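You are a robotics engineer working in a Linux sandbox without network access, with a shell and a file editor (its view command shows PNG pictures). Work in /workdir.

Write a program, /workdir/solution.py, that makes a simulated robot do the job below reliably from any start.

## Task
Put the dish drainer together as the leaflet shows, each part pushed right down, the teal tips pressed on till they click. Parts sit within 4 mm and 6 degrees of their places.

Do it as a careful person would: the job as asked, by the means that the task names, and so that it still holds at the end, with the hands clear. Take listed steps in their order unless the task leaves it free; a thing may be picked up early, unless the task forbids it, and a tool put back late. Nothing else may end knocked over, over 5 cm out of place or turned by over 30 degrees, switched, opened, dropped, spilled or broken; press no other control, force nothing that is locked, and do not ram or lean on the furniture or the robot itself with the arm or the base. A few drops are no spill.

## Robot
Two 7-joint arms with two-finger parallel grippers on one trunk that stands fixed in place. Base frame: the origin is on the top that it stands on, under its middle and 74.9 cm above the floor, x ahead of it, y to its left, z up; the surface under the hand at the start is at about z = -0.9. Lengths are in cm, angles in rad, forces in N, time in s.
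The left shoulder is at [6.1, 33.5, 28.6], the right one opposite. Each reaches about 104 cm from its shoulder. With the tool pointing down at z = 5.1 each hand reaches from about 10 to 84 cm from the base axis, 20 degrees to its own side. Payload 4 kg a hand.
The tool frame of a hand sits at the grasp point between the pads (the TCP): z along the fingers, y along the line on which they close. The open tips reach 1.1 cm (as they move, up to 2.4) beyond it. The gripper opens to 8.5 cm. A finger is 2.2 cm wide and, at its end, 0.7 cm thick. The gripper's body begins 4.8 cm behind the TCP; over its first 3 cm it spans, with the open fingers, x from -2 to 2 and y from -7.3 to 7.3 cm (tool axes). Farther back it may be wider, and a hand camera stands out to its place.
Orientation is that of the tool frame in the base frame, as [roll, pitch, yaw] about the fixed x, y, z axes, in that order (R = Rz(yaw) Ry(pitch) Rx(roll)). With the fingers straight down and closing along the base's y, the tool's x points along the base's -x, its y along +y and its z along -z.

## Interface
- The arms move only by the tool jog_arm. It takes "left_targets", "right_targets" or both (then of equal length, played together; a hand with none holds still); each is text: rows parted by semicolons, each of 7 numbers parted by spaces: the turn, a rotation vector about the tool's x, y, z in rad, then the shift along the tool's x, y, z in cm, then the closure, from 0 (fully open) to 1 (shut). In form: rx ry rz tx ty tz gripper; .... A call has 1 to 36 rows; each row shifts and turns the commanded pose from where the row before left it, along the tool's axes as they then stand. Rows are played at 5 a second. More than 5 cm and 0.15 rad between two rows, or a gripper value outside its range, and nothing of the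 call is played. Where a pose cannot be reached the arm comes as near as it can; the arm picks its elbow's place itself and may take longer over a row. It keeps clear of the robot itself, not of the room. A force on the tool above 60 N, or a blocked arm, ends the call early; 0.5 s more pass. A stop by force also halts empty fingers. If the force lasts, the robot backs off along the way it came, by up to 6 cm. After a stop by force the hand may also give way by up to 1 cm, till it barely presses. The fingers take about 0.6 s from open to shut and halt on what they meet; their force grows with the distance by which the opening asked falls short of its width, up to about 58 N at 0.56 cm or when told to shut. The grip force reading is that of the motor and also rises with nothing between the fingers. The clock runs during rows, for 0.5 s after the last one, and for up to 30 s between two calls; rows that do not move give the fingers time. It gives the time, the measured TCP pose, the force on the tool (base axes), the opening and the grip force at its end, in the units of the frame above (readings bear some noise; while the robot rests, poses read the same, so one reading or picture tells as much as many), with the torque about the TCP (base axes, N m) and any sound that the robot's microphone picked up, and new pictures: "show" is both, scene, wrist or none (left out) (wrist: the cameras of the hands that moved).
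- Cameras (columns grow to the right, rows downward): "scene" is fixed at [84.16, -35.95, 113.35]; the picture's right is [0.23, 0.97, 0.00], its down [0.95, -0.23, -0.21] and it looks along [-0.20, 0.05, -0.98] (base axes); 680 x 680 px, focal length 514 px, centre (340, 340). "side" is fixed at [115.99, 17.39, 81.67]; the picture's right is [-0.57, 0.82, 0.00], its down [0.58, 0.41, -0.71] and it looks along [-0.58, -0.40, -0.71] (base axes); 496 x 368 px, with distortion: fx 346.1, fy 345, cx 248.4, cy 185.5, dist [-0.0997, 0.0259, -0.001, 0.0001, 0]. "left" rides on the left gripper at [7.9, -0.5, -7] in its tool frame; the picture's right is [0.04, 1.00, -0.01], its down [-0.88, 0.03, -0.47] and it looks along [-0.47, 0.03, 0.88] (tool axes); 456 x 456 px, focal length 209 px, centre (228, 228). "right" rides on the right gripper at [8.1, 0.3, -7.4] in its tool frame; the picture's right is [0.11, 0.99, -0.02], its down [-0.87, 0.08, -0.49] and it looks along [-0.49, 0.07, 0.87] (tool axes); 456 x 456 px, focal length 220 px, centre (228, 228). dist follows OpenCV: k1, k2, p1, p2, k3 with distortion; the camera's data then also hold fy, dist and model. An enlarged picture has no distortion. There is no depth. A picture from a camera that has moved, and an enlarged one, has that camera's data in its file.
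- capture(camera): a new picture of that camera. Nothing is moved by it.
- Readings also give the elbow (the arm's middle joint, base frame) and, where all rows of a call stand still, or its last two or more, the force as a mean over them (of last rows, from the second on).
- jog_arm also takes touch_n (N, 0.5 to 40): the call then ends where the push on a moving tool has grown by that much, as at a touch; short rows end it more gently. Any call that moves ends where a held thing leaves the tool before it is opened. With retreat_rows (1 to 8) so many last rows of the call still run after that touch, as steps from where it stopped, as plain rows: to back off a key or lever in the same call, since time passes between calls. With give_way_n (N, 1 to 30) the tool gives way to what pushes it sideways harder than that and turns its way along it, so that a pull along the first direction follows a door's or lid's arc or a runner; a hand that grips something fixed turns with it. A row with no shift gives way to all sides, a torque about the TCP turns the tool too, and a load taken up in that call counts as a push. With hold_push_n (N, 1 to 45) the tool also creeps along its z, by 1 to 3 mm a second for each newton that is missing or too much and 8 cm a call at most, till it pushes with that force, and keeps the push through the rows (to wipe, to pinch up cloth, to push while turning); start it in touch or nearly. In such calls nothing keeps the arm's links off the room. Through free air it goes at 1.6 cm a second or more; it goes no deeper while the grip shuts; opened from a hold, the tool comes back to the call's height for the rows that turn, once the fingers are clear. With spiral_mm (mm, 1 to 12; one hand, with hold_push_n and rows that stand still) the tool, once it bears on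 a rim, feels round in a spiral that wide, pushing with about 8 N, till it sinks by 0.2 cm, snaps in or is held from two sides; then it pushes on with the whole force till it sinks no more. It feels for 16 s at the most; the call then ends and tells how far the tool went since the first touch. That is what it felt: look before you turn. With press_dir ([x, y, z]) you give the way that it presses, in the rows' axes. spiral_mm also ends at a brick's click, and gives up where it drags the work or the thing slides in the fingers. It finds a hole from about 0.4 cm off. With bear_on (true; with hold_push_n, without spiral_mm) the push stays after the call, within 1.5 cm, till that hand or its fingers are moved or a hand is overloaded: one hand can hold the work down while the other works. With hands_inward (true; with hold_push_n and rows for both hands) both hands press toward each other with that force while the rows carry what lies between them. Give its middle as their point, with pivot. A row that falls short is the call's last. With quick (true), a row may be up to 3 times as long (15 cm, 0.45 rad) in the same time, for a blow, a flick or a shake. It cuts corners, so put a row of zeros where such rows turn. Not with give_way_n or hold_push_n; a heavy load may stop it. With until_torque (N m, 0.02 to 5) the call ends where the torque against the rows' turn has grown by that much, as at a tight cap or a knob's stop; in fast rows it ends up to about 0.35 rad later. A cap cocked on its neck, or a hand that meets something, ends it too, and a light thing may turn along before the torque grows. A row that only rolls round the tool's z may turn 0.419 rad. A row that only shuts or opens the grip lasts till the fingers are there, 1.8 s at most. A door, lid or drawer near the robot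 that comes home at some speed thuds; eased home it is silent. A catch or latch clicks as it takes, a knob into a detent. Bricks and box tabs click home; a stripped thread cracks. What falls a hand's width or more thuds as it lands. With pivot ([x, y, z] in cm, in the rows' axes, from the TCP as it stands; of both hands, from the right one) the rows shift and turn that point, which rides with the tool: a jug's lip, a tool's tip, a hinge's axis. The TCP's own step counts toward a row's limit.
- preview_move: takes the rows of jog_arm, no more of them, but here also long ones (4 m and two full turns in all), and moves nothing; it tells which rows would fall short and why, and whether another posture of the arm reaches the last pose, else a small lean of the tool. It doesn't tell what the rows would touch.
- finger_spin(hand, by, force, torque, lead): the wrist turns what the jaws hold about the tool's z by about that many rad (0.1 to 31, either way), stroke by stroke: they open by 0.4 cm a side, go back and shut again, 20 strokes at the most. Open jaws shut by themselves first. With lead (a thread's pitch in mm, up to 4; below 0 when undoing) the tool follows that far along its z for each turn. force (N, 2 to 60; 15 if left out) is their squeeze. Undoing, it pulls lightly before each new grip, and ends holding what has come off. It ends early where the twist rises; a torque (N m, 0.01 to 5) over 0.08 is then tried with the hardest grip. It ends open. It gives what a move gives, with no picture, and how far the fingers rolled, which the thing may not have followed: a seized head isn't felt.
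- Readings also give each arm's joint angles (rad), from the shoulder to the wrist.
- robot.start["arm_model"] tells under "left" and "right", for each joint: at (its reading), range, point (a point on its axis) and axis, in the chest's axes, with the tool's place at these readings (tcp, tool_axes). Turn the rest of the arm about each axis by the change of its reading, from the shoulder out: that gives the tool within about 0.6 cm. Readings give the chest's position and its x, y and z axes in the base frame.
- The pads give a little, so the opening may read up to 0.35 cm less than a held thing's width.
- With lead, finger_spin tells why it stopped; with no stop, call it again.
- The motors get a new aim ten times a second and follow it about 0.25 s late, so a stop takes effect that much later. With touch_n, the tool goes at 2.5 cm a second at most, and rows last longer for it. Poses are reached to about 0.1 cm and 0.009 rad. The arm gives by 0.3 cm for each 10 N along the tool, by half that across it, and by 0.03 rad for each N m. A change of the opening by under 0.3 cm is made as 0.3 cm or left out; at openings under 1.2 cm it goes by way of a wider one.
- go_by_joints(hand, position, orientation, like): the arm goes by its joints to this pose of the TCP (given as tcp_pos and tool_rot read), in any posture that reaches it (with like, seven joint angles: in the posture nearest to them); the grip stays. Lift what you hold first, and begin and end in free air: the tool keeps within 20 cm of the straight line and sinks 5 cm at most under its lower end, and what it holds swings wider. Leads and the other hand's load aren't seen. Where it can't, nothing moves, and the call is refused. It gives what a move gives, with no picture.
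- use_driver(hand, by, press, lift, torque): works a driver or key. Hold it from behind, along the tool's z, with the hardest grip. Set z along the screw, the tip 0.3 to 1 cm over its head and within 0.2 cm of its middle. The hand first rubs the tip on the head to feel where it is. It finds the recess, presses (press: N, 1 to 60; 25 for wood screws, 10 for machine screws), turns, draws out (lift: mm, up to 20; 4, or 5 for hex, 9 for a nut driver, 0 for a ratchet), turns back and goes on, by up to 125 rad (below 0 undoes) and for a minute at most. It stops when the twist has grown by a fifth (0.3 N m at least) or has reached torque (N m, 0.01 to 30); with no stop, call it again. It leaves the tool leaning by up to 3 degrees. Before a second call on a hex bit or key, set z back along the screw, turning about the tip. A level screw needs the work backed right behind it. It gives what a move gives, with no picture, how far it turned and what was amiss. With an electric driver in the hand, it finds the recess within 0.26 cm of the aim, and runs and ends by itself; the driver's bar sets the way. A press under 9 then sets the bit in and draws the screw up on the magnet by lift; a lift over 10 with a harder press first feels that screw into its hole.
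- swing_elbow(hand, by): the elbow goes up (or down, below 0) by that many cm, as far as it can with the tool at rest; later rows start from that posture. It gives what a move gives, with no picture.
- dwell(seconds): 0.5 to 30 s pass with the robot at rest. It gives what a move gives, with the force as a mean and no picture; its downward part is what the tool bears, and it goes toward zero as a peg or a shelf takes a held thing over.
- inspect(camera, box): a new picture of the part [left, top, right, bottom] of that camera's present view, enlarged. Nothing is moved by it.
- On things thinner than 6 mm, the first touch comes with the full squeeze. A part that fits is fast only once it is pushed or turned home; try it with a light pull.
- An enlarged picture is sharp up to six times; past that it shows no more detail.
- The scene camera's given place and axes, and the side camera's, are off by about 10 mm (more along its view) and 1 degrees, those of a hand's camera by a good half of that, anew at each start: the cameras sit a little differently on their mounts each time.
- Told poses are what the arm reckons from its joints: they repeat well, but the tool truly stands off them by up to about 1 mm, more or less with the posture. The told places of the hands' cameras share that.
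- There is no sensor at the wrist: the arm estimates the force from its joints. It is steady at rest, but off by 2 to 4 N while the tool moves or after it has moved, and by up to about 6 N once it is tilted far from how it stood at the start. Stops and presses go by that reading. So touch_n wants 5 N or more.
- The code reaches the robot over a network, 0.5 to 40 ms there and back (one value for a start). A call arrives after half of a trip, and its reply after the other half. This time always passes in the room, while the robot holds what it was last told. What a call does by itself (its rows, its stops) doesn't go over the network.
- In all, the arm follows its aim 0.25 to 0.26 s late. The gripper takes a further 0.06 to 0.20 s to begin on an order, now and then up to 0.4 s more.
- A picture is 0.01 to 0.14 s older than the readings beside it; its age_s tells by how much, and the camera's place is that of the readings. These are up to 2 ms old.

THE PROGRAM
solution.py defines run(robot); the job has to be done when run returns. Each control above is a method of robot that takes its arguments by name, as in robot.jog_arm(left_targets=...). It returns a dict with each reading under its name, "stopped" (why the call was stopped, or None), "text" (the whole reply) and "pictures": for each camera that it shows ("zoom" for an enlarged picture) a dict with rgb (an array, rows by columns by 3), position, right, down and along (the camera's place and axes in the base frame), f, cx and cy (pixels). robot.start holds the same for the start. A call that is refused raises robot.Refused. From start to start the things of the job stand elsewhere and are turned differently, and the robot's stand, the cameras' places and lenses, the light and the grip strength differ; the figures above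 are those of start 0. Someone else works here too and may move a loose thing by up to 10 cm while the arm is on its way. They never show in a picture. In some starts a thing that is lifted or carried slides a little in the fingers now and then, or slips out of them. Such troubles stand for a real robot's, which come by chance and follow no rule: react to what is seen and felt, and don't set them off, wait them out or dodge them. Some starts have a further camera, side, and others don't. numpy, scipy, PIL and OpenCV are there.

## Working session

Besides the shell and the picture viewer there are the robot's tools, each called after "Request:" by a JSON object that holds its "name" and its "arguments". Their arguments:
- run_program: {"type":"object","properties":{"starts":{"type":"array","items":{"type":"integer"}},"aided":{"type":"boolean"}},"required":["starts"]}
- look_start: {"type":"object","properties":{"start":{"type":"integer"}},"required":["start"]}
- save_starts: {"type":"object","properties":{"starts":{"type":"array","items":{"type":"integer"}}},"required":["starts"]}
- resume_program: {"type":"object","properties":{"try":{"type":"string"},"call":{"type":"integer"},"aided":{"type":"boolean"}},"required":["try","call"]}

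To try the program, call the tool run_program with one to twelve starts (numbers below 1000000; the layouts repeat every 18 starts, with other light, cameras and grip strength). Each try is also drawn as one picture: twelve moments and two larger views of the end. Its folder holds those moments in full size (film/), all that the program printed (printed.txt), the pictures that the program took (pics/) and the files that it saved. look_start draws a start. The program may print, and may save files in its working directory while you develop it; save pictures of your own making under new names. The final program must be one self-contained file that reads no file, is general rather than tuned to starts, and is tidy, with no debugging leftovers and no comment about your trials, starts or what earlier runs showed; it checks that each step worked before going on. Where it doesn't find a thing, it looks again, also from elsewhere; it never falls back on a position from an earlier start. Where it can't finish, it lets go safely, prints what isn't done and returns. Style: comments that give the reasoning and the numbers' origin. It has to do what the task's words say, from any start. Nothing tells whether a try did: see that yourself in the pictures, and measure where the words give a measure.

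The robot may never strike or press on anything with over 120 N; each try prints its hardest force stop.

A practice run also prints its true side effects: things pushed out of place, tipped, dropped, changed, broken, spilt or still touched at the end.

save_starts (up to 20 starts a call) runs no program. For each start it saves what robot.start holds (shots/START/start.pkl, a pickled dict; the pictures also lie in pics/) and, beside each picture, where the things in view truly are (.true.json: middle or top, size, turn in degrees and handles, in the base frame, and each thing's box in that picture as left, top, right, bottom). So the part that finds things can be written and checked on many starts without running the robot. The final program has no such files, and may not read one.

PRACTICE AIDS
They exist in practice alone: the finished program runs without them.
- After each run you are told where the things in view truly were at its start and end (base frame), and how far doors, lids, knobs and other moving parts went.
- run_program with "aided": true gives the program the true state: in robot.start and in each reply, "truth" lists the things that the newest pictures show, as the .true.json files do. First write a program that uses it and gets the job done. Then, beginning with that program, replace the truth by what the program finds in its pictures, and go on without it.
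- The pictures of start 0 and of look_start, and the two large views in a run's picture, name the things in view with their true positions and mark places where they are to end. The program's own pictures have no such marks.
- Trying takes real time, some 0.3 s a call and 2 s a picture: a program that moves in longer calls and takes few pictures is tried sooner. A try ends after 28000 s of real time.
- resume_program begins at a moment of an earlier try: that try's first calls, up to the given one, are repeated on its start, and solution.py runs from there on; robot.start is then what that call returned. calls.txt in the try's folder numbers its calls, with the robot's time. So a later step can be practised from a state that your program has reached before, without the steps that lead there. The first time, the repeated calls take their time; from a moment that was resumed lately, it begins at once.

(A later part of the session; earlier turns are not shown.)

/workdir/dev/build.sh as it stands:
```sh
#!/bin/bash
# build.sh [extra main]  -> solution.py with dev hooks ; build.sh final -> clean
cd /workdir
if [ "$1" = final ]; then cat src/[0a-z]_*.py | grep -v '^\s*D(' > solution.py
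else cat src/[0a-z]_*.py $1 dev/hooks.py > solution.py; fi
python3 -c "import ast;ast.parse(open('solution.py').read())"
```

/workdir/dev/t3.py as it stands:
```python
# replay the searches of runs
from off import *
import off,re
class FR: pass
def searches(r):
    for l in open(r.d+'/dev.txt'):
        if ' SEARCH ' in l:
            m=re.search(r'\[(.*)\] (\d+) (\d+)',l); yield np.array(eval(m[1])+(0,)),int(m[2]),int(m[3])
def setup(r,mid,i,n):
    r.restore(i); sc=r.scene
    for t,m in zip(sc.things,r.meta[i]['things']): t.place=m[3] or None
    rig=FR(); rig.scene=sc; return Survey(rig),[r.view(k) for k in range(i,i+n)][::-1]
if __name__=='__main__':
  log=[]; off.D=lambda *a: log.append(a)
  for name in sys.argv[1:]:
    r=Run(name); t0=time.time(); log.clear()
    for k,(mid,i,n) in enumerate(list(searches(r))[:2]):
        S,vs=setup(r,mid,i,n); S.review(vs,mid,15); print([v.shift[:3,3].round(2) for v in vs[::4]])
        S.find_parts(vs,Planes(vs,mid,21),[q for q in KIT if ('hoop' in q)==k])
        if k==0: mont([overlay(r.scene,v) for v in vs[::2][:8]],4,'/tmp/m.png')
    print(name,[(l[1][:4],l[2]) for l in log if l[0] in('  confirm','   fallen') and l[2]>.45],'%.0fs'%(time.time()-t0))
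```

```bash
cd /workdir && cat src/i_job.py
```

```text
# --------------------------------------------------------------------------
# The job.
# --------------------------------------------------------------------------

# Pushes grow stage by stage (N). Push fits take up to 36 N, but the pads may slip from
# about 30 N on, so the hardest stages are left to pressing on a part's top.
PUSHES = (12, 20, 26, 31, 37, 44)
FIRM, GRIPPED = 20, 31      # the least push for every part, and the most through the pads
HOVER = 0.7                 # the gap at which a held part is lined up with its place
ATTEMPTS = 12               # for each place; a fallen part may take three


class Job:
    def __init__(self, robot):
        self.scene = Scene()
        self.rig = Rig(robot, self.scene)
        self.survey, self.planner = Survey(self.rig), Planner(self.rig)
        self.places = self.scene.places
        self.worker = None      # the arm that is at work while the other watches
        self.held = None        # the plan by which a part is being held
        self.doubt = None       # a spot where things are not as they were believed to be

    # ---- The course of the job

    def assemble(self):
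        """Fill the places in their order, until a last look finds every part at home."""
        self.survey.begin()
        for _ in range(3):
            for place in self.places:
                self.fill(place)
            self.look_over()
            if all(place.part for place in self.places):
                return

    def fill(self, place):
        for _ in range(ATTEMPTS):
            if place.part:
                return
            try:
                self.attempt(place)
            except Trouble as trouble:
                print(f"Trying anew, as {trouble}.")
                D("TROUBLE", trouble)
                if isinstance(trouble, OutOfReach):
                    self.worker = None      # so that both arms set out from their home postures
        if not place.part:
            raise Trouble(f"a {place.kind} could not be fitted")

    def attempt(self, place):
        """Do the next thing that brings a part nearer to its place."""
        scene, retry = self.scene, self.held
        self.recover()
        started = [part for part in scene.loose(place.kind) if place.holds(scene, part.frame)]
        if started and not self.held and not place.tamped:
            place.tamped = True     # if that does not help, the part is taken out again
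            # A tip that has not clicked stands 2.5 to 4 mm high.
            return self.check(started[0], place, 0.35 if self.tamp(started[0], place) else 0.17)
        if not self.held:
            plan = self.choose(place, started or scene.loose(place.kind))
            self.take(plan, place)
            if not place.holds(scene, plan.goal):
                return self.set_down(plan.goal @ plan.put)
        part, place.tried, place.tamped = self.held.part, True, False
        try:
            home = self.insert(place)
        except Trouble:
            if self.held is retry and self.holding():   # it failed twice in this grasp
                self.planner.shunned.append(retry.goal @ retry.put)
                self.put_aside()
            raise
        self.let_go()
        return self.check(part, place, 0.2 if home else -1)

    def holding(self):
        """Whether the fingers still have something between them; the thinnest wall is 0.28 cm."""
        return self.held is not None and self.held.arm.opening > 0.15

    def recover(self):
        """Lift the hands clear after a mishap, and find out anew where things are."""
        if self.held and not self.holding():
            D("  DROPPED at", self.held.arm.tool[:3, 3])
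            self.doubt = (self.rig.frame_of(self.held.part) @ self.scene.middle(self.held.part.kind))[:3, 3]
            self.scene.things.remove(self.held.part)
            self.held = None
        for arm in self.rig.arms.values():
            try:
                self.lift(arm)
            except OutOfReach:
                self.survey.park(arm)
        if self.doubt is not None:
            spot, self.doubt, self.worker = self.doubt, None, None
            self.survey.recount(spot)
            D("  missing", {kind: self.survey.missing(kind) for kind in KIT if self.survey.missing(kind)})

    def look_over(self):
        """Look at the whole drainer from several sides, and reopen any place whose part is not at home."""
        scene, self.worker = self.scene, None
        arm = self.rig.nearest(scene.base.frame[:3, 3])[0]
        points = self.points(scene.base, *(place.part for place in self.places))
        views = self.survey.views_from(arm, SEARCH_STATIONS, points, 0.06)
        self.survey.follow_base(views)
        for place in self.places[::-1]:
            part = place.part
            # A tip hides its peg's top, and so tells for both.
            covered = part.kind == "peg" and any(other.on is place and other.part for other in self.places)
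            if not covered and self.seating(part, place, views) > 0.35:
                print(f"A {part.kind} is not at home.")
                D("  FINAL", part.kind)
                part.place = place.part = None
                self.doubt = part.frame[:3, 3]

    def finish(self):
        """Put down what is held, take the hands away, and tell what is left to do."""
        steps = [self.put_aside] * self.holding()
        for arm in self.rig.arms.values():
            steps += [functools.partial(self.lift, arm)] * bool(self.scene.things)
            steps += [functools.partial(self.survey.park, arm)]
        for step in steps:
            try:
                step()
            except Trouble as trouble:
                print(f"While clearing up, {trouble}.")
        left = collections.Counter(place.kind for place in self.places if not place.part)
        print("Not fitted: " + ", ".join(f"{count} x {kind}" for kind, count in left.items()) if left
              else "The dish drainer is put together.")

    # ---- Getting about

    def points(self, *things):
        return np.concatenate([self.scene.shape(thing, self.rig.frame_of(thing)).corners() for thing in things])

    def load(self, arm):
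        return self.held.part if self.held and self.held.arm is arm else None

    def lift(self, arm):
        """Go straight up till hand and load are clear, slowly at first to leave a socket."""
        rise = (self.planner.lifted(arm.aim, self.load(arm)) - arm.aim)[2, 3]
        if rise > 0.5:
            arm.move(raised(arm.aim, min(rise, 2.5)), pace=0.8)
        if rise > 2.5:
            arm.move(arm.within_reach(raised(arm.aim, rise - 2.5)), pace=2.5)

    def carry(self, arm, tool):
        """Take the load, just clear of everything, to above a tool pose."""
        self.lift(arm)
        height = arm.aim[2, 3]      # it turns with the hand upright, which keeps the joints off their ends
        path = arm.path([upright(arm.aim, height), upright(tool, height), raised(tool, height - tool[2, 3])], pace=3)
        arm.move(*(arm.within_reach(self.planner.lifted(step, self.load(arm))) for step in path), pace=3.5, rest=1)

    def engage(self, plan, place):
        """Make a plan's arm the worker, and send the other to where it is out of the way and can watch."""
        watcher = self.rig.other(plan.arm)
        if plan.arm is not self.worker:
            self.survey.park(watcher)
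            self.survey.park(plan.arm)
            self.worker = plan.arm
        if self.held or place.holds(self.scene, plan.goal):
            self.post_watcher(plan, place, self.planner.lifted(self.rig.frame_of(plan.part) @ plan.pick))
        else:
            self.survey.park(watcher)

    def post_watcher(self, plan, place, *by_way_of):
        """Have the other arm look at a place, clear of the worker's way there."""
        watcher = self.rig.other(plan.arm)
        above = raised(place.frame(self.scene), place.depth * self.scene.scale + HOVER)
        lookout = self.planner.lookout(watcher, plan.part, above, [*by_way_of, above @ plan.put])
        if length((lookout - watcher.aim)[:3, 3]) > 1:
            D("  lookout", len(by_way_of), lookout[:3, 3])
            watcher.travel(lookout, OVER_LEAFLET, opening=WIDE)

    def reach_for(self, arm, tool):
        """Bring the wide open hand to above a pose; from afar, over the leaflet."""
        arm.asked_opening = WIDE
        if arm.aim[2, 3] > OVER_LEAFLET - 3:
            arm.travel(arm.within_reach(self.planner.lifted(tool)), OVER_LEAFLET)
        else:
            self.carry(arm, tool)

    # ---- Taking a part

    def plans(self, goal, parts):
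        """Ways to get on with one of the parts, ever less welcome; None for each that is not possible."""
        scene, direct = self.scene, self.planner.plan(parts, goal)
        if direct and direct.cost < AWKWARD:
            yield direct
        self.worker, spot = None, functools.cache(self.survey.free_spot)
        for rank, part in itertools.product((0, 1), parts):
            D("  RELAY", rank)
            relay = self.planner.relay(part, goal, spot(self.rig.nearest(scene.centre(part))[rank]))
            if relay:   # it is of no use if taking the part is the awkward bit
                yield direct if direct and direct.cost < relay.cost + 3 else relay
        yield direct
        in_the_way = [other for part in parts for other in scene.loose() if other not in parts
                      and scene.shape(part).distance(scene.balls([other], 1)[:, :3]).min() < 2.5]
        for part in parts + in_the_way:
            D("  REMOVAL", part.kind)
            yield self.planner.removal(part, spot(self.rig.nearest(scene.centre(part))[0]))

    def choose(self, place, parts):
        """Plan to take one of the parts to its place or, failing that, something to a free spot first."""
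        plan = next(filter(None, self.plans(place.frame(self.scene), parts)), None)
        if not plan:
            self.doubt = (parts[0] if parts else self.scene.base).frame[:3, 3]
            raise Trouble(f"no {place.kind} was found that can be taken")
        D("=== PLAN", self.places.index(place), plan.part.kind, plan.arm.side, "cost %.1f" % plan.cost, "at", plan.part.frame[:3, 3], "lean %.2f %.2f" % tuple(np.arccos(np.clip([-(plan.part.frame @ plan.pick)[2, 2], -(plan.goal @ plan.put)[2, 2]], -1, 1))), "open %.1f" % plan.opening, plan.grasp.contact)
        return plan

    def take(self, plan, place):
        """Look at a part from above and again from close by, since it may be moved meanwhile, and grip it."""
        scene, arm, part = self.scene, plan.arm, plan.part
        self.engage(plan, place)
        self.doubt = scene.centre(part)
        self.planner.shunned.append(part.frame @ plan.pick)     # until it has worked
        self.reach_for(arm, before(part.frame @ plan.pick))
        views = self.rig.look(arm.side, self.points(part), 2)
        self.verify(part, views, views)
        if not self.survey.fresh:
            self.verify_neighbours(part, arm)
        near = before(part.frame @ plan.pick)
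        arm.move(arm.within_reach(self.planner.lifted(near)), opening=plan.opening, rest=2)
        if arm.lower(near) < 0.4:
            latest = self.rig.look(arm.side, self.points(part), 2)
            self.verify(part, latest + views, latest)
        tool, self.survey.fresh = part.frame @ plan.pick, False
        if (length((arm.tool - near)[:3, 3]) > 0.5 or arm.lower(before(tool, 0)) > 0.4
                or arm.lower(tool, -tool[:3, 2]) > 0.3):
            raise Trouble(f"the hand met something on its way down to the {part.kind}")
        if has_fallen(part.frame):      # every tenth of a millimetre counts here, so feel for the floor
            arm.lower(raised(tool, -0.35), pace=0.15)
        else:
            arm.settle(tool)
        arm.grip(0)
        D("gripped", arm.opening, "of %.2f" % plan.grasp.width, arm.reading("force"), (inverse(tool) @ arm.tool)[:3, 3])
        if abs(arm.opening - plan.grasp.width) > 0.25:
            arm.grip(plan.opening)
            arm.move(before(tool, 0), pace=1)
            raise Trouble(f"the fingers missed the {part.kind}")
        # The fingers draw the part onto their middle; along the pads it stays where it was.
        part.frame = pose((inverse(arm.tool) @ tool)[:3, 3] * [1, 0, 1]) @ inverse(plan.pick)
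        part.hand, self.held, self.doubt = arm.side, plan, None
        self.planner.shunned.pop()

    def verify(self, part, views, latest):
        """Refine a loose part's pose; one view tells little along its line of sight, so it may only move a little."""
        last = part.frame
        self.scene.fit({part: settling(part, 0.03, 0.003, 0.002, 0.01)}, views, [0.4] + FROM_NEAR)
        share, count = self.scene.match(part, latest)
        D("pre-grasp", round(share, 2), count, (part.frame - last)[:3, 3], turn_of(part.frame @ inverse(last)))
        # A glint can take half of the edges from one view, so it only overrules a search if it shows next to none.
        gone = count >= 15 and share < (0.3 if self.survey.fresh else FOUND)
        if gone and self.survey.fresh:
            self.scene.things.remove(part)
        if gone or length(((part.frame - last) @ self.scene.middle(part.kind))[:3, 3]) > 0.7:
            raise Trouble(f"the {part.kind} is no longer where it was")

    def verify_neighbours(self, part, arm):
        scene = self.scene
        around = [other for other in scene.loose() if other is not part and length((other.frame - part.frame)[:2, 3]) < 14]
        views = self.rig.look(arm.side, self.points(*around), 2) if around else []
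        for other in around:
            last = other.frame
            share, count = scene.fit({other: settling(other, 0.03)}, views, [0.4] + FROM_NEAR[:2])[other]
            other.frame = last
            if count >= 40 and share < 0.4:
                raise Trouble(f"a {other.kind} near the {part.kind} has been moved")

    # ---- Fitting a held part

    def insert(self, place):
        """Put the held part into its place and push. Returns whether that seemed to take it home."""
        scene, plan = self.scene, self.held
        arm, height = plan.arm, place.depth * scene.scale + HOVER
        if arm is not self.worker:
            self.engage(plan, place)
        for _ in range(3):      # the base may be moved while the arm is on its way
            home = place.frame(scene)
            self.carry(arm, home @ plan.put)
            self.post_watcher(plan, place)
            self.watch_base()
            if length((place.frame(scene) - home)[:3, 3]) < 1:
                break
        self.sight(place)
        for aside in [(0, 0), (0, 0), (0.15, 0), (-0.15, 0), (0, 0.12), (0, -0.12)]:
            for _ in range(3):
                arm.move(raised(self.home_tool(place), height), pace=1.5, rest=1)
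                self.sight(place)
                if length((self.home_tool(place) - arm.tool)[:2, 3]) < 0.25:
                    break
            home = pose((*aside, 0)) @ self.home_tool(place)
            arm.move(raised(home, height))
            clicks = self.rig.clicks
            short = self.press(arm, home, place, GRIPPED)
            # A tip rests on its peg until it clicks; the other parts have to be well past their mouths.
            if place.kind == "tip" or short < height - HOVER - 0.5:
                return place.kind != "tip" or self.rig.clicks > clicks
            D("  RETRY")
            arm.move(raised(home, height), pace=0.5)
        raise Trouble(f"the {place.kind} does not go in")

    def both_views(self, points, finest=None):
        """Pictures from both hands. The worker's comes first, so that fits go by its reckoning."""
        return [view for arm in (self.worker, self.rig.other(self.worker))
                for view in self.rig.look(arm.side, points, 3, finest)]

    def watch_base(self):
        """Follow the base with both cameras; if it is not at its place, over their whole fields."""
        if not (self.survey.follow_base(self.both_views(self.points(self.scene.base)))
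                or self.survey.follow_base(self.both_views(None, finest=0.13))):
            self.doubt = self.scene.base.frame[:3, 3]
            raise Trouble("the base is no longer where it was")

    def home_tool(self, place):
        """The tool pose that has the held part at home."""
        part = self.held.part
        return place.frame(self.scene, self.rig.frame_of(part)) @ inverse(part.frame)

    def sight(self, place):
        """Measure the part in the hand and its place in the same two pictures, so that most errors cancel."""
        scene, part, host = self.scene, self.held.part, place.host(self.scene)
        points = np.r_[self.points(part), [raised(place.frame(scene), place.depth - 2)[:3, 3]]]
        views = self.both_views(points)
        contact, believed = pose(self.held.grasp.contact), part.frame

        def play(slide, swivel):    # between flat pads a part can only slide and swivel
            return np.array([slide, 0.03, slide, 0.02, swivel, 0.01]), inverse(part.frame) @ contact

        def fit_all(reaches, hunt=()):
            free = {host: leeway(0.2, 0.05, 0.02, 0.02), scene.base: leeway(0.3, 0.05, 1e-4, 0.01), part: play(0.2, 0.06)}
            return scene.fit(free, views, reaches, sway=0.1, hunt=hunt)

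        result = fit_all([0.4] + FROM_NEAR, [part])
        # It may have slid by more than a fit can follow. So it is tried all over the pads, and
        # another pose wins if it shows clearly more edges.
        fits = [(evidence(*result[part]) + 3 + 0.05 * result[part][1], part.frame)]
        for x, z, swivel in itertools.product((-1, 0, 1), (-1.6, -0.8, 0, 0.8), (-0.17, 0.17)):
            part.frame = about(contact, pose((x, 0, z), (0, swivel, 0))) @ believed
            fits.append((evidence(*scene.fit({part: play(0.35, 0.12)}, views, [0.2], hunt=[part])[part]), part.frame))
        part.frame = max(fits, key=lambda fit: fit[0])[1]
        if part.frame is not fits[0][1]:
            D("  SLID", result[part], fits[0][0], max(fit[0] for fit in fits))
            result = fit_all(FROM_NEAR)
        D("  sight", len(views), self.worker.opening, *["%s %.2f/%d" % (t.kind, *result[t]) for t in result], (inverse(contact) @ part.frame @ inverse(believed) @ contact)[:3, 3].round(2), turn_of(part.frame @ inverse(believed)))
        if result[host][0] < FOUND:
            self.doubt = host.frame[:3, 3]
            raise Trouble(f"the {host.kind} is not seen where it was")
        if result[part][0] < FOUND:
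            part.frame = believed
            raise Trouble(f"the {part.kind} is not seen in the hand")

    def press(self, arm, home, place, most):
        """Come down to a touch and push ever harder, till a click or till the part is home.

        Returns how far the tool stays above the home pose.
        """
        clicks = self.rig.clicks
        short = arm.lower(raised(home, -1.5), pace=0.3) - 1.5
        slipping = min(short, 0) - (0.2 if place.kind == "tip" else 0.5)
        D("  touch %.2f" % short, (arm.tool - home)[:3, 3], arm.reading("force"))
        for force in (force for force in PUSHES if force <= most):
            last = np.inf
            while slipping < short < last - 0.25 and not (place.kind == "tip" and self.rig.clicks > clicks):
                arm.bear(force)
                last, short = short, (arm.tool - home)[2, 3]
                D("  push", force, (arm.tool - home)[:3, 3], arm.reading("force"), arm.opening)
            if place.kind != "tip" and self.held and force >= FIRM and short < 0.3:
                break
        if arm.push:
            arm.bear(0)
        if self.held and not self.holding():
            raise Trouble(f"the {place.kind} has left the fingers")
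        return short

    def let_go(self):
        """Open the fingers a little and draw them back along themselves."""
        arm, part = self.held.arm, self.held.part
        part.frame, part.hand = self.rig.frame_of(part), None
        arm.grip(max(self.held.grasp.width, arm.opening) + LET_GO)
        self.held, self.doubt = None, part.frame[:3, 3]     # until it has been seen there
        arm.move(before(arm.aim, 0), before(arm.aim, 1.3), pace=1.1)
        arm.move(arm.within_reach(raised(self.planner.lifted(arm.aim), 2.5)), pace=3)
        arm.grip(WIDE)

    def tamp(self, part, place):
        """Press a part that is not fully home on its top with the finger tips. Returns as insert does."""
        scene = self.scene
        opening = 4.6 * scene.scale if part.kind == "holder" else 0     # one finger on each long wall
        top = pointing_down((0, 0, HEIGHT[part.kind] * scene.scale + finger_reach(opening) + 0.3), np.pi / 2)
        plan = self.planner.plan([part], place.frame(scene), ways=[Grasp(0, top, UP, opening)])
        D("=== TAMP", self.places.index(place), part.kind, plan and plan.arm.side)
        if not plan:
            raise Trouble(f"the top of the {part.kind} cannot be reached")
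        self.engage(plan, place)
        self.reach_for(plan.arm, plan.goal @ plan.put)
        self.post_watcher(plan, place)
        self.check(part, place, -1)
        home = raised(place.frame(scene) @ plan.put, -0.3)
        plan.arm.move(self.planner.lifted(home), opening=opening, rest=4)
        clicks = self.rig.clicks
        self.press(plan.arm, home, place, max(PUSHES))
        plan.arm.move(raised(self.planner.lifted(home), 2.5), pace=2)
        plan.arm.grip(WIDE)
        return place.kind != "tip" or self.rig.clicks > clicks

    def seating(self, part, place, views):
        """How high a part stands in its place; infinitely, if it is not seen there."""
        scene = self.scene
        share, count, _ = self.survey.fit_seated(part, place, views)
        D("  CHECK %.2f" % share, count, (inverse(place.frame(scene, part.frame)) @ part.frame @ scene.middle(part.kind) - scene.middle(part.kind))[:3, 3], "tilt %.3f" % tilt_of(part.frame), part.kind, "base", scene.base.frame[:3, 3])
        # Half of the divider's edges are lost against the holder's dark inside.
        seen = share > FOUND * (0.5 if part.kind == "divider" else 1) and place.holds(scene, part.frame)
        return (part.frame - place.frame(scene))[2, 3] if seen else np.inf

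    def check(self, part, place, allowed):
        """See that a part stands in its place, and count it as fitted if it is no higher than allowed."""
        scene = self.scene
        high = np.clip((part.frame - place.frame(scene))[2, 3], 0, place.depth)
        self.watch_base()
        part.frame = raised(place.frame(scene, part.frame), high)
        high = self.seating(part, place, self.both_views(self.points(part)))
        if high == np.inf:
            self.doubt = part.frame[:3, 3]
            raise Trouble(f"the {part.kind} does not stand in its place")
        self.doubt = None
        if high < allowed:
            part.frame, part.place, place.part = place.frame(scene, part.frame), place, part

    # ---- Putting a part down

    def set_down(self, tool):
        """Lower the held part onto the table, where the tool has about this pose, and let go."""
        arm = self.held.arm
        self.carry(arm, tool)
        short = arm.lower(raised(tool, 1))
        if short < 0.3:
            short = arm.lower(raised(tool, -1.5), pace=0.15) - 1.5
        D("  set down", short)
        arm.move(raised(arm.aim, 0.2), pace=0.2)    # takes the touch's push off
        self.let_go()

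    def put_aside(self):
        """Put the held part on a free spot just as it is held, to take it afresh or to give up."""
        plan, self.worker = self.held, None
        self.lift(plan.arm)
        spot = self.survey.free_spot(plan.arm)
        turn = pointing_down(spot, plan.arm.bearing(spot)) @ plan.part.frame
        self.set_down(plan.arm.within_reach(self.planner.resting(plan.part, spot, turn) @ inverse(plan.part.frame)))


def run(robot):
    job = Job(robot)
    try:
        job.assemble()
    except Trouble as trouble:
        print(f"Giving up, as {trouble}.")
    finally:
        job.finish()
```

```bash
cd /workdir && cat src/b_models.py && cat dev/t14.py
```

```text
# --------------------------------------------------------------------------
# The kit and the hand. The measures were taken from enlarged pictures and are
# given for a base 30 cm long; the whole kit shares one scale, found at run time.
# Each thing's origin is in the middle of its foot, with z up.
# --------------------------------------------------------------------------

FLOOR = 1.4                                         # the base's inner floor, which all parts stand on
HOOP_XS = [-12.8 + 2.8 * i for i in range(6)]       # its six pairs of hoop sockets
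HOOP_Y, HOOP_SPAN, WIRE = 3.0, 4.0, 0.4             # their middle line, half span and the wire's radius
PEG_XS, PEG_Y = [-12.0 + 5.5 * i for i in range(4)], -6.6
SEAT_X, SEAT_Y = 10.0, 3.0                          # the frame that takes the holder
HOLDER_FLOOR, PEG_SHOULDER, TRAY_FLOOR = 0.4, 8.5, 0.5
HEIGHT = {"low hoop": 6.9, "tall hoop": 10.4, "holder": 8.5, "divider": 10.55, "peg": 9.35, "tip": 1.8}

KIT = {"holder": 1, "tall hoop": 3, "low hoop": 3, "divider": 1, "peg": 4, "tip": 4}    # most telling first
TRAYS = ("hoop tray", "peg tray")
FLAT_KINDS = ("base", *TRAYS)
TEAL_KINDS = ("holder", "low hoop", "tip")
ROUND_KINDS = ("peg", "tip")


def _socket(x, y, foot, top, bore, outer, look):
    """A sleeve; its dark bore begins under a chamfer 1.2 mm deep."""
    return [rod((x, y, foot), (x, y, top), outer, look), rod((x, y, foot), (x, y, top - 0.12), bore, HOLE)]


def _walls(x, y, half_x, half_y, thick, foot, top, look):
    return [wall for s in (-1, 1) for wall in (
        box((x - half_x, y + s * half_y, foot), (x + half_x, y + s * (half_y - thick), top), look),
        box((x + s * half_x, y - half_y + thick, foot), (x + s * (half_x - thick), y + half_y - thick, top), look))]


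def _base():
    solids = [box((-15, -10, 0), (15, 10, FLOOR), LIGHT)]
    solids += _walls(0, 0, 14.97, 9.97, 0.4, FLOOR, 1.87, LIGHT)
    solids += _walls(SEAT_X, SEAT_Y, 3.15, 4.85, 0.28, FLOOR, 2.56, LIGHT)
    for x, side in itertools.product(HOOP_XS, (-1, 1)):
        solids += _socket(x, HOOP_Y + side * HOOP_SPAN, FLOOR, 3.0, 0.42, 0.8, LIGHT)
    for x in PEG_XS:
        solids += _socket(x, PEG_Y, FLOOR, 3.2, 0.62, 1.0, LIGHT)
    return solids


def _tray():
    return [box((-10.4, -11.2, 0), (10.4, 11.2, TRAY_FLOOR), WOOD), *_walls(0, 0, 10.6, 11.37, 0.47, 0, 1.42, WOOD)]


def _hoop_tray():
    return _tray() + [solid for x in (-6.22, 0, 6.22) for y in (-9.32, -1.32, 1.32, 9.32)
                      for solid in _socket(x, y, TRAY_FLOOR, 2.2, 0.4, 0.8, WOOD)]


def _peg_tray():
    stand = _walls(5.53, -7.0, 3.05, 0.67, 0.42, TRAY_FLOOR, 2.35, WOOD)
    return _tray() + stand + [solid for y in (-7.5, -2.5, 2.5, 7.5)
                              for solid in _socket(-7.03, y, TRAY_FLOOR, 2.15, 0.62, 1.02, WOOD)]


def _hoop(height, look):
    bend, angle = 1.6, np.linspace(0, np.pi / 2, 5)
    corner = np.c_[HOOP_SPAN - bend + bend * np.cos(angle), 0 * angle, height - WIRE - bend + bend * np.sin(angle)]
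    line = np.r_[[[HOOP_SPAN, 0, 0]], corner, corner[::-1] * [-1, 1, 1], [[-HOOP_SPAN, 0, 0]]]
    return [rod(start, end, WIRE, look) for start, end in zip(line, line[1:])]


def _holder():
    ribs = [box((s * 2.52, t * 0.26, HOLDER_FLOOR), (s * 2.12, t * 0.53, 7.83), TEAL)
            for s in (-1, 1) for t in (-1, 1)]
    return (_walls(0, 0, 2.8, 4.5, 0.28, 0, HEIGHT["holder"], TEAL) + ribs
            + [box((-2.52, -4.22, 0), (2.52, 4.22, HOLDER_FLOOR), TEAL)])


SHAPES = {kind: Shape.of(solids) for kind, solids in {
    "base": _base(),
    "hoop tray": _hoop_tray(),
    "peg tray": _peg_tray(),
    "low hoop": _hoop(HEIGHT["low hoop"], TEAL),
    "tall hoop": _hoop(HEIGHT["tall hoop"], BLACK),
    "holder": _holder(),
    "divider": [box((-2.45, -0.2, 0), (2.45, 0.2, 8.2), BLACK),
                box((-1.37, -0.2, 8.2), (1.37, 0.2, HEIGHT["divider"]), BLACK)],
    "peg": [rod((0, 0, 0), (0, 0, PEG_SHOULDER), 0.6, BLACK),
            rod((0, 0, PEG_SHOULDER), (0, 0, HEIGHT["peg"]), 0.39, BLACK)],
    "tip": [rod((0, 0, 0), (0, 0, 1.4), 0.85, TEAL), rod((0, 0, 0.85), (0, 0, 0.05), 0.45, HOLE),
            rod((0, 0, 1.4), (0, 0, HEIGHT["tip"]), 0.5, TEAL)],
    # The wide open finger tips in the tool frame: black rubber on a grey plate.
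    "pads": [box((-1.1, s * inner, -2.64), (1.1, s * outer, 1.11), look)
             for s in (-1, 1) for inner, outer, look in ((4.265, 4.465, BLACK), (4.465, 5.0, LIGHT))],
}.items()}


def finger_reach(opening):
    """How far the finger tips stand beyond the TCP: they swing on links 5.75 cm long."""
    return np.sqrt(5.75 ** 2 - (opening / 2 - 0.57) ** 2) - 3.3


def hand_shape(opening, camera):
    """Gripper, cameras and wrist in the tool frame; camera is the hand camera's pose in it."""
    pad, tip = opening / 2, finger_reach(opening)
    swing = np.arcsin(3.7 / 5.75) - np.arcsin((pad - 0.57) / 5.75)
    knuckle = np.array([0, pad + 0.75, tip - 4.45])
    outer = knuckle + [0, 1.8, -0.65]
    crank = apply(pose((0, 3.06, -8.35), (swing, 0, 0)), [0, 3.15, -0.41])
    solids = []
    for s in (np.array([1, 1, 1]), np.array([1, -1, 1])):
        solids += [box(s * [-1.1, pad, tip - 3.75], s * [1.1, pad + 0.8, tip], ROUGH),
                   box(s * [-0.8, pad + 0.5, tip - 4.4], s * [0.8, pad + 1.45, tip - 0.6], ROUGH),
                   rod(s * [0, 1.32, -7.75], s * (knuckle + [0, 0, 0.5]), 0.65, ROUGH, 1.95),
                   rod(s * knuckle, s * (outer + [0, 0.5, -0.2]), 0.65, ROUGH, 1.5),
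                   rod(s * outer, s * (crank + 0.12 * (crank - outer)), 0.65, ROUGH, 1.6)]
    housing = apply(camera, [[0, 0, -0.2], [0, 0, -3.2]])
    return Shape.of(solids + [
        box((-1.6, -2.8, -8.5), (1.6, 2.8, -4.8), ROUGH),           # palm
        rod((0, 0, -8.3), (0, 0, -31), 3.9, ROUGH),                 # body and wrist
        rod(*housing, 1.6, ROUGH, 1.6),
        rod(housing[1], (3, 0, -11), 0.8, ROUGH),                   # the camera's bracket
        box((3, -4.8, -15.8), (8.2, 4.8, -12), ROUGH),              # sensor head above it
        box((-5.7, -2.5, -10.5), (-3, 2.5, -6.4), ROUGH)])          # box on the far side


class Thing:
    """A part of the kit, the base or a tray, where it is believed to be."""

    def __init__(self, kind, frame):
        self.kind, self.frame = kind, frame
        self.hand = None    # while a hand holds it, frame is relative to that hand's tool
        self.place = None   # the Place it sits in, once it is fitted


class Place:
    """Where a part belongs: on the base, or on the part in another place. It goes in by depth."""

    def __init__(self, kind, spot, yaw, depth, on=None):
        self.kind, self.spot, self.yaw, self.depth, self.on = kind, np.array(spot), yaw, depth, on
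        self.part, self.tried, self.tamped = None, False, False

    def host(self, scene):
        return self.on.part if self.on else scene.base

    def frame(self, scene, like=None):
        """The part's pose when home; of the poses that look the same, the one nearest to like."""
        frame = self.host(scene).frame @ pose(self.spot * scene.scale, (0, 0, self.yaw))
        if like is None:
            return frame
        off = yaw_of(inverse(frame) @ like)
        return frame @ turned(z=off if self.kind in ROUND_KINDS else np.pi * round(off / np.pi))

    def holds(self, scene, frame):
        """Whether a part at this pose is in this place or on its mouth."""
        off = inverse(self.frame(scene, frame)) @ frame
        return length(off[:2, 3]) < 0.5 and -0.5 < off[2, 3] < self.depth * scene.scale + 0.3 and length(turn_of(off)) < 0.2


def leaflet():
    """The places in the order of the leaflet's steps 2 to 7 (step 1 is the base itself).

    The hoops are fitted from the holder's end outward, which leaves one side of each free.
    """
    hoops = [Place("low hoop" if i >= 3 else "tall hoop", (HOOP_XS[i], HOOP_Y, FLOOR), np.pi / 2, 1.6)
             for i in (5, 4, 3, 2, 1, 0)]
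    holder = Place("holder", (SEAT_X, SEAT_Y, FLOOR), 0, 1.16)
    divider = Place("divider", (0, 0, HOLDER_FLOOR), 0, 7.43, holder)
    pegs = [Place("peg", (x, PEG_Y, FLOOR), 0, 1.8) for x in PEG_XS]
    tips = [Place("tip", (0, 0, PEG_SHOULDER), 0, 0.85, peg) for peg in pegs]
    return [*hoops, holder, divider, *pegs, *tips]
# planner state at a view of a run
from t3 import *
class Fake:
    Refused=Exception
    def __init__(s,i): s.start=load(i)
def state(name,i):
    r=Run(name); sc=r.scene; rig=Rig(Fake(0),sc); i%=len(r.meta); r.restore(i); places=leaflet()
    for pl in places:
        if pl.on and not pl.on.part: continue
        for t,m in zip(sc.things,r.meta[i]['things']):
            if m[3] and t.kind==pl.kind and length((t.frame-pl.frame(sc))[:3,3])<1: t.place,pl.part=pl,t
    return r,sc,rig,Planner(rig),places
if __name__=='__main__':
  for name,i in (('016_start31',-1),('016_start29',300)):
    r,sc,rig,P,places=state(name,i)
    part=min(sc.loose('tip'),key=lambda t:length((t.frame-sc.base.frame)[:3,3])); L=inverse(sc.base.frame)@part.frame
    print(name,sc.centre(part),(L@sc.middle('tip'))[:3,3]/sc.scale,L[:3,2]); room=Room(sc,part,part.frame); print('covered',room.covered)
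    out=[]
    for g in grasps('tip',sc.scale,True):
        for tool in room.tools(g):
            for gap in (.8,.5,.3):
                c=room.crowding(sc.hand('right',g.width+2*gap),tool,1.0)
                if c<np.inf: out.append((round(g.cost+c+slant(tool),1),round(c,1),gap,g.contact.round(1).tolist(),(inverse(sc.base.frame)@tool)[:3,2].round(2).tolist(),[round(P.strain(a,tool,room.foot),1) for a in rig.arms.values()]))
    print(len(out)); [print(o) for o in sorted(out)[:6]]
```

```bash
cd /workdir && bash dev/build.sh && cd dev && time python3 t14.py 2>&1 | cut -c1-200 | tail -20
```

```text
016_start31 [ 60.733 -21.149   1.391] [-10.784  -8.4     2.158] [ 0.102 -0.995  0.001]
covered False
2
(6.0, 1.2, 0.8, [-0.4, 0.0, 2.2], [-0.08, 0.8, -0.59], [inf, inf])
(6.0, 1.2, 0.8, [0.4, 0.0, 2.2], [-0.08, 0.8, -0.59], [inf, inf])
016_start29 [ 69.376 -15.198   1.759] [-13.19   -8.655   2.327] [-0.998  0.062 -0.001]
covered False
3
(4.8, 0.3, 0.5, [-0.8, 0.0, 2.2], [0.04, 0.71, -0.71], [inf, inf])
(4.9, 0.3, 0.8, [-0.8, 0.0, 2.2], [0.04, 0.71, -0.71], [inf, inf])
(5.3, 0.7, 0.3, [-0.8, 0.0, 2.2], [0.04, 0.71, -0.71], [inf, inf])
real	0m8.111s
user	0m8.238s
sys	0m0.073s
```

```bash
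cd /workdir && cat src/g_survey.py
```

```text
# --------------------------------------------------------------------------
# Surveying the table with the hand cameras.
# --------------------------------------------------------------------------

OVER_LEAFLET = 32.0     # a TCP height that clears the standing leaflet (26 cm) and all else
OVER_KIT = 13.0         # the height above the table that clears all parts, loose or fitted

MOUNT_ERROR = np.repeat([0.8, 0.012], 3)    # the hand cameras' stated error
FOUND, SURE = 0.5, 0.72     # the shares of its edges that a thing has to show: at least, and to leave no doubt

# Camera stations round a target: cm outward, cm to the left, twist of the hand, height.
# Calibration needs both twists to tell the mount from the base's place, and several heights for the scale.
CALIBRATION_STATIONS = [(-8, 0, 0.0, 50), (2, 0, -1.3, 36), (16, 0, 0.0, 40), (2, 0, 1.3, 36), (6, 0, 0.0, 25)]
SEARCH_STATIONS = [(0, 24, 0.8, 41), (20, 0, 0.0, 41), (0, -24, -0.8, 41), (-14, 0, 0.0, 43), (0, 0, 0.0, 41)]


def settling(thing, across=0.5, up=0.003, tilt=1e-4, yaw=0.1):
    """The leeway of a thing that stays on its support. Only the divider can rock, in its stand."""
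    if thing.kind == "divider" and tilt_of(thing.frame) < 0.2:
        return np.array([across, across, up, 0.1 * across, tilt, yaw]), pose(UP)
    return leeway(across, up, tilt, yaw, pose((0, 0, HEIGHT.get(thing.kind, 0) / 2), thing.frame[:3, :3].T))


def showing(thing):
    """Wood on a table of any colour shows fewer of its edges than the parts do."""
    return 0.6 if thing.kind in TRAYS else 1.0


class Survey:
    def __init__(self, rig):
        self.rig, self.scene = rig, rig.scene
        self.fresh = False  # whether nothing has been taken since the last recount

    # ---- Getting about

    @staticmethod
    def home(arm):
        """Out to the arm's own side, clear of the work and of the other arm."""
        side = np.sign(arm.shoulder[1])
        return pointing_down(arm.shoulder + [28, side * 26, 11], side * 0.75)

    def park(self, arm):
        if length(arm.aim[:3, 3] - self.home(arm)[:3, 3]) > 2:
            arm.travel(self.home(arm), OVER_LEAFLET + 6)     # with room for a held part
        if abs(wrap(arm.joints[[2, 4]])).max() > 0.4:
            arm.unwind(self.home(arm))

    def views_from(self, arm, stations, points, finest):
        """Look at some points from stations round them."""
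        self.park(self.rig.other(arm))
        target, views = (points.min(0) + points.max(0)) / 2, []
        for outward, left, twist, height in stations:
            eye = np.append(target[:2], height) + apply(turned(z=arm.bearing(target)), [outward, left, 0])
            for _ in range(3):
                tool = arm.within_reach(arm.looking_at(target, eye, arm.bearing(eye) + twist))
                eye = apply(tool, self.scene.brackets[arm.side][:3, 3])
            over_target = max(length(end[:2, 3] - target[:2]) for end in (arm.aim, tool)) < 12
            arm.travel(tool, 0 if over_target else OVER_LEAFLET, opening=WIDE)
            views = self.rig.look(arm.side, points, 2.0, finest) + views    # the last, central station leads
        return views

    # ---- The base, the cameras and the trays

    def begin(self):
        """Find the base, calibrate both cameras on it, then find the trays and what stands on them."""
        rig, scene = self.rig, self.scene
        for arm in rig.arms.values():
            arm.move(arm.within_reach(raised(arm.aim, 42 - arm.aim[2, 3])), opening=WIDE)
        lookouts = {side: [] for side in rig.arms}
        for ahead, aside in ((45, 22), (52, 35), (35, 16)):
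            for side, arm in rig.arms.items():
                arm.unwind(pointing_down((ahead, aside * np.sign(arm.shoulder[1]), 44), 0, 0.3))
            latest = {side: rig.look(side, finest=0.13) for side in rig.arms}
            for side in rig.arms:
                lookouts[side] += latest[side]
            if self.find_base(latest):
                break
        else:
            raise Trouble("the drainer's base was not found")
        self.calibrate()
        for kind in TRAYS:
            self.find_tray(kind, lookouts.values())
        for tray in scene.all("peg tray") + scene.all("hoop tray"):
            self.search(tray.frame[:3, 3], [kind for kind in KIT if ("hoop" in kind) == ("hoop" in tray.kind)])
        if any(map(self.missing, KIT)):
            self.recount(scene.base.frame[:3, 3])

    def find_base(self, lookouts):
        """Seek the base in each camera's views by itself, as the cameras do not yet agree."""
        guesses = []
        for views in lookouts.values():
            planes = Planes(views, (52, 0), np.array([36, 56]))
            guesses += [(*planes.flat_guesses("base", scale, -0.5)[0], scale, views)
                        for scale in np.arange(0.88, 1.12, 0.03)]
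        for score, frame, self.scene.scale, views in sorted(guesses, key=lambda guess: -guess[0])[:3]:
            base = Thing("base", frame)
            share, _ = self.scene.fit({base: leeway(1, 0.3, 0.02, 0.05)}, views, FROM_GUESS, scale=True)[base]
            D("base guess", round(score, 2), round(share, 2), self.scene.scale, frame[:3, 3], yaw_of(frame))
            if share > FOUND:
                base.frame = pose(base.frame[:3, 3], (0, 0, yaw_of(base.frame)))
                self.scene.things.append(base)
                return True
        return False

    def calibrate(self):
        """Find how each camera truly sits, and the kit's scale, from views of the level base."""
        rig, scene, base = self.rig, self.scene, self.scene.base
        for arm in rig.arms.values():
            views = self.views_from(arm, CALIBRATION_STATIONS, scene.balls([base], 5)[:, :3], 0.06)
            stations = [list(group) for _, group in itertools.groupby(views, lambda view: view.station)]
            views = [view for station in stations if self.lock_on(station) for view in station]
            free, mount = {base: leeway(2, 2, 1e-4, 0.05)}, (arm.side, MOUNT_ERROR)
            scene.fit(free, views, FROM_NEAR[2:], 0.03, mount, scale=True)
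            D("CAL0", scene.scale * 30, base.frame[:3, 3], scene.mounts[arm.side][:3, 3], turn_of(scene.mounts[arm.side]))
            # The finger tips in the picture tie the camera to the place that matters most.
            pads = Thing("pads", np.eye(4))
            pads.hand = arm.side
            views += rig.look(arm.side, SHAPES["pads"].at(arm.tool).skin(2)[:, :3])
            result = scene.fit(free | {pads: None}, views, FROM_NEAR, 0.03, mount, scale=True)
            D("CAL1", scene.scale * 30, base.frame[:3, 3], scene.mounts[arm.side][:3, 3], turn_of(scene.mounts[arm.side]), np.array(list(result.values()))[:, 0], len(views))
            if result[base][0] < 0.7:
                raise Trouble(f"the {arm.side} camera could not be calibrated")
            self.park(arm)

    def lock_on(self, views):
        """Turn and shift a camera station until the base that it sees falls on the known one."""
        scene, base = self.scene, self.scene.base
        yaws = yaw_of(base.frame) + np.arange(-0.06, 0.07, 0.02)
        planes = Planes(views, base.frame[:3, 3], 24)
        _, seen = max((planes.flat_guesses("base", scene.scale, scene.table + step, yaws)[0] for step in (-1.5, 0, 1.5)),
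                      key=lambda guess: guess[0])
        seen = Thing("base", seen)
        scene.things.remove(base)
        share, _ = scene.fit({seen: leeway(1, 1, 0.02, 0.05)}, views, FROM_GUESS)[seen]
        scene.things.append(base)
        for view in views:
            view.shift = inverse(view.frame) @ base.frame @ inverse(seen.frame) @ view.frame
        D("lock", round(share, 2), views[0].shift[:3, 3])
        return share > 0.7

    def follow_base(self, views):
        """Fit the base to these views, seeking it round its last place if it has been moved."""
        scene, base, last = self.scene, self.scene.base, self.scene.base.frame

        def fit_from(frame):
            scene.put(base, frame)
            for view in views:
                view.shift = np.eye(4)
            return scene.fit({base: leeway(0.5, 0.02, 1e-4, 0.03)}, views, FROM_GUESS, sway=0.1)[base][0]

        if fit_from(last) > SURE:
            return True
        yaws, guesses = yaw_of(last) + np.arange(-0.9, 0.9, 0.03), [last]
        for _, group in itertools.groupby(views, lambda view: view.camera):
            planes = Planes(list(group), last[:3, 3], 32)
            guesses += [frame for _, frame in planes.flat_guesses("base", scene.scale, scene.table, yaws, 3)]
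        share = fit_from(max(guesses, key=fit_from))
        D("  BASE refound", share, (base.frame - last)[:3, 3], yaw_of(base.frame) - yaw_of(last))
        if share < FOUND:
            scene.put(base, last)
        return share >= FOUND

    def find_tray(self, kind, lookouts):
        """A tray only tells where to look first and what is in the fingers' way."""
        guesses = [(*guess, views) for views in lookouts for guess in
                   Planes(views, views[0].eye, 52).flat_guesses(kind, self.scene.scale, self.scene.table, count=2)]
        for score, frame, views in sorted(guesses, key=lambda guess: -guess[0]):
            if self.missing(kind):
                self.admit(*self.fit_standing(kind, frame, views), FOUND)

    # ---- The parts

    def missing(self, kind):
        return KIT.get(kind, 1) - len(self.scene.all(kind))

    def credible(self, share, count, thing, least):
        """Whether such a thing is missing, and this one shows enough of its edges and has room."""
        enough = 80 if thing.kind == "tip" else 150     # a third of what five stations show of a free one
        return (self.missing(thing.kind) and share > least * showing(thing) and count >= enough
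                and self.scene.overlap(thing) < 0.25)

    def admit(self, share, count, thing, least):
        if self.credible(share, count, thing, least):
            D("  FOUND" if tilt_of(thing.frame) > 0.1 or least < SURE and thing.kind in KIT else "  confirm", thing.kind, round(share, 2), count, thing.frame[:3, 3], "up", thing.frame[2, :3])
            self.scene.things.append(thing)

    def recount(self, spot):
        """Search round a spot, then ever farther afield, until every part is accounted for."""
        ring = [spot + apply(turned(z=angle), [26, 0, 0]) for angle in np.arange(6) * np.pi / 3]
        flats = sorted((thing.frame[:3, 3] for thing in self.scene.all(*FLAT_KINDS)), key=lambda at: length(at - spot))
        queue, searched, doubtful = [spot, *flats[:2], *ring, *flats[2:]], [], []
        while queue and (not searched or any(map(self.missing, KIT))):
            middle = np.maximum(queue.pop(0), [22, -np.inf, 0])      # the hands have to stay off the trunk
            if all(length(middle[:2] - other[:2]) > 9 for other in searched):
                searched.append(middle)
                fits = [fit for fit in self.search(middle, KIT) if self.credible(*fit, FOUND)]
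                doubtful += fits
                if fits:    # the likeliest one is next looked at squarely
                    part = max(fits, key=lambda fit: evidence(*fit[:2]))[2]
                    queue.insert(0, self.scene.centre(part))
        for fit in sorted(doubtful, key=lambda fit: -evidence(*fit[:2])):
            self.admit(*fit, FOUND)
        self.fresh = True

    def search(self, middle, kinds, half=15):
        """Look at a square of the table from five sides, with the nearest free hand."""
        arm = next(arm for arm in self.rig.nearest(middle) if all(thing.hand != arm.side for thing in self.scene.things))
        corners = np.array(list(itertools.product((-half, half), (-half, half), (0, 8))))
        corners = np.append(middle[:2], self.scene.table) + apply(turned(z=arm.bearing(middle)), corners)
        views = self.views_from(arm, SEARCH_STATIONS, corners, 0.07)
        D("SEARCH", middle[:2].round(3).tolist(), min(v.n for v in views), len(views))
        self.review(views, middle, half)
        return self.find_parts(views, Planes(views, middle, half + 6), kinds)

    def review(self, views, middle, half):
        """Bring the known things round a middle up to date, and forget those that are gone."""
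        scene, free = self.scene, {}
        if length(scene.base.frame[:2, 3] - middle[:2]) < half + 10 and self.follow_base(views):
            free[scene.base] = None
        for thing in scene.all(*TRAYS) + scene.loose():
            if length(thing.frame[:2, 3] - middle[:2]) < 1.4 * half:
                last = thing.frame
                share, count = scene.locate(thing, settling(thing), views)
                if share > FOUND * showing(thing) and count >= 40:
                    free[thing] = settling(thing)
                elif count >= 40:
                    D("  gone?", thing.kind, round(share, 2), count, last[:3, 3])
                    scene.things.remove(thing)
                else:
                    thing.frame = last
        scene.fit(free, views, FROM_NEAR, sway=0.05)
        for kind in TRAYS:
            if self.missing(kind):
                self.find_tray(kind, [views])

    def find_parts(self, views, planes, kinds):
        """Add the missing parts that clearly show. Returns all fits, for those that only may."""
        scene, standing, fallen = self.scene, [], []
        for place in scene.places:
            if (place.kind in kinds and self.missing(place.kind) and place.tried and not place.part
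                    and planes.holds(place.frame(scene)[:3, 3])):
                standing.append(self.fit_seated(Thing(place.kind, place.frame(scene)), place, views))
                self.admit(*standing[-1], SURE)
        for kind in filter(self.missing, kinds):
            for frame in planes.standing_guesses(kind, scene.scale, scene.table + TRAY_FLOOR * scene.scale):
                if self.missing(kind):
                    standing.append(self.fit_standing(kind, frame, views))
                    self.admit(*standing[-1], SURE)
        for kind in filter(self.missing, kinds):
            fits = [self.fit_fallen(kind, frame, views) for frame in planes.fallen_guesses(kind, scene, 10)]
            for fit in sorted(fits, key=lambda fit: -evidence(*fit[:2])):
                D("   fallen", kind, round(fit[0], 2), fit[1], (fit[2].frame @ scene.middle(kind))[:3, 3], "up", fit[2].frame[2, :3], "overlap %.2f gap %.2f" % (scene.overlap(fit[2]), scene.above_floor(fit[2])))
                self.admit(*fit, SURE)
            fallen += fits
        for fit in sorted(standing, key=lambda fit: -fit[0]):     # these may have lost their feet in a shadow
            self.admit(*fit, (FOUND + SURE) / 2)
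        return standing + fallen

    def fit_standing(self, kind, guess, views):
        """Fit an upright thing from a guess, if there is room for it. Returns share, count, thing."""
        thing = Thing(kind, guess)
        return *(self.scene.locate(thing, settling(thing), views) if self.scene.overlap(thing) < 0.6 else (0, 0)), thing

    def fit_seated(self, part, place, views):
        """Fit a part that is in its place, if perhaps not right down. Returns share, count, part."""
        scene, fits = self.scene, []
        if place.on:
            place.on.part.frame = place.on.frame(scene, place.on.part.frame)
        around = {place.host(scene): leeway(0.03, 0.02, 0.008, 0.02), scene.base: leeway(0.3, 0.05, 1e-4, 0.01)}
        play = leeway(0.08, 0.15, 0.02 if "hoop" in part.kind else 0.008, 0.008)    # hoops rock in their sockets
        scene.fit(around, views, FROM_NEAR, sway=0.1)
        for height in (0, 0.5, 1.1):
            part.frame = raised(place.frame(scene, part.frame), height)
            share, count = scene.fit({part: play}, views, FROM_NEAR[1:3], hunt=[part])[part]
            fits.append((evidence(share - 0.06 * height, count), part.frame))
        part.frame = max(fits, key=lambda fit: fit[0])[1]
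        return *scene.fit(around | {part: play}, views, FROM_NEAR[1:], sway=0.1)[part], part

    def fit_fallen(self, kind, guess, views):
        """Fit a part from a rough guess that leaves open which end is which. Returns share, count, part."""
        scene, middle = self.scene, self.scene.middle(kind)
        if kind == "tip":
            turns = [turned(), turned(x=np.pi)] + [turned(z=k * np.pi / 4) @ turned(x=np.pi / 2) for k in range(8)]
            starts = [pose((guess @ middle)[:3, 3]) @ turn @ inverse(middle) for turn in turns]
        else:
            ways = {"holder": 4, "divider": 2, "peg": 2}.get(kind, 1)
            starts = [guess @ about(middle, turned(x=2 * np.pi * k / ways)) for k in range(ways)]
        play, fits = 0.2 if kind == "tip" else 0.08, []
        for _ in range(3):      # a guess can be farther off than one hunt goes
            for part in (Thing(kind, frame) for frame in starts):
                part.frame = raised(part.frame, max(0, -scene.above_floor(part)))
                fits.append((*scene.locate(part, leeway(0.4, 0.4, play, play, middle), views), part))
            share, count, part = max(fits, key=lambda fit: evidence(*fit[:2]) if fit[1] > 50 else -np.inf)
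            starts = [part.frame] if 0.35 < share < 0.9 else []

        # Most parts come to rest flat on a floor, which gives their tilt and height more exactly.
        up = part.frame[2, :3]
        if kind in ROUND_KINDS:     # spun so that its x axis is level
            part.frame, up = part.frame @ turned(z=-np.arctan2(up[0], up[1])), np.array([0, length(up[:2]), up[2]])
        face = np.sign(up) * (abs(up) == abs(up).max())
        if face @ up > np.cos(2 * play) and abs(scene.above_floor(part)) < 0.5:
            flat = Thing(kind, part.frame @ about(middle, turned(*unit(np.cross(face, up)) * np.arccos(min(face @ up, 1)))))
            flat.frame = raised(flat.frame, -scene.above_floor(flat))
            fit = scene.locate(flat, settling(flat, 0.2), views)
            if fit[0] > share - 0.06:
                return max(fit[0], share), fit[1], flat
        return share, count, part

    def free_spot(self, arm):
        """The plainest patch of table, 20 cm wide, between an arm and the tray on its side."""
        scene, side = self.scene, np.sign(arm.shoulder[1])
        middle = np.array([max(scene.base.frame[0, 3] - 22, 28), scene.base.frame[1, 3] + 40 * side, scene.table])
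        self.park(self.rig.other(arm))
        eye = np.append(middle[:2], OVER_LEAFLET + 16)
        arm.travel(arm.within_reach(arm.looking_at(middle, eye, arm.bearing(middle))), OVER_LEAFLET + 6)
        planes = Planes(self.rig.look(arm.side), middle, 26)
        layers = np.array([planes.slice(feature, scene.table) for feature in ("blue", "teal")])
        bare = np.nanmedian(layers[:, 80:-80, 80:-80], (1, 2), keepdims=True)
        odd = np.nan_to_num(abs(layers - bare), nan=0.1).sum(0)
        known = scene.balls([thing for thing in scene.things if not thing.hand], 2)[:, :2]
        marks = planes.corner + np.argwhere(ndimage.uniform_filter(odd, 10).T[::10, ::10] > 0.4) * 10 * CELL
        scene.clutter[arm.side] = [(*mark, scene.table + height, 1.5) for mark in marks
                                   if length(known - mark).min() > 3 for height in (4, 7)]
        odd, taken = ndimage.uniform_filter(odd, int(20 / CELL)), np.r_[known, marks]

        def cost(spot):
            x, y = ((spot[:2] - planes.corner) / CELL).astype(int)
            return (odd[y, x] + 0.004 * length(spot - middle) + 0.05 * max(0, 10 - length(taken - spot[:2]).min())
                    + 0.015 * max(0, 36 - length(spot[:2] - arm.shoulder[:2]))
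                    + 0.03 * max(0, 38 - abs(spot[1] - scene.base.frame[1, 3])))    # toward the leaflet

        spot = min((middle + [x, y, 0] for x in range(-10, 15, 2) for y in range(-8, 15, 2)), key=cost)
        D("  SPOT", arm.side, spot, round(cost(spot), 2))
        return spot
```

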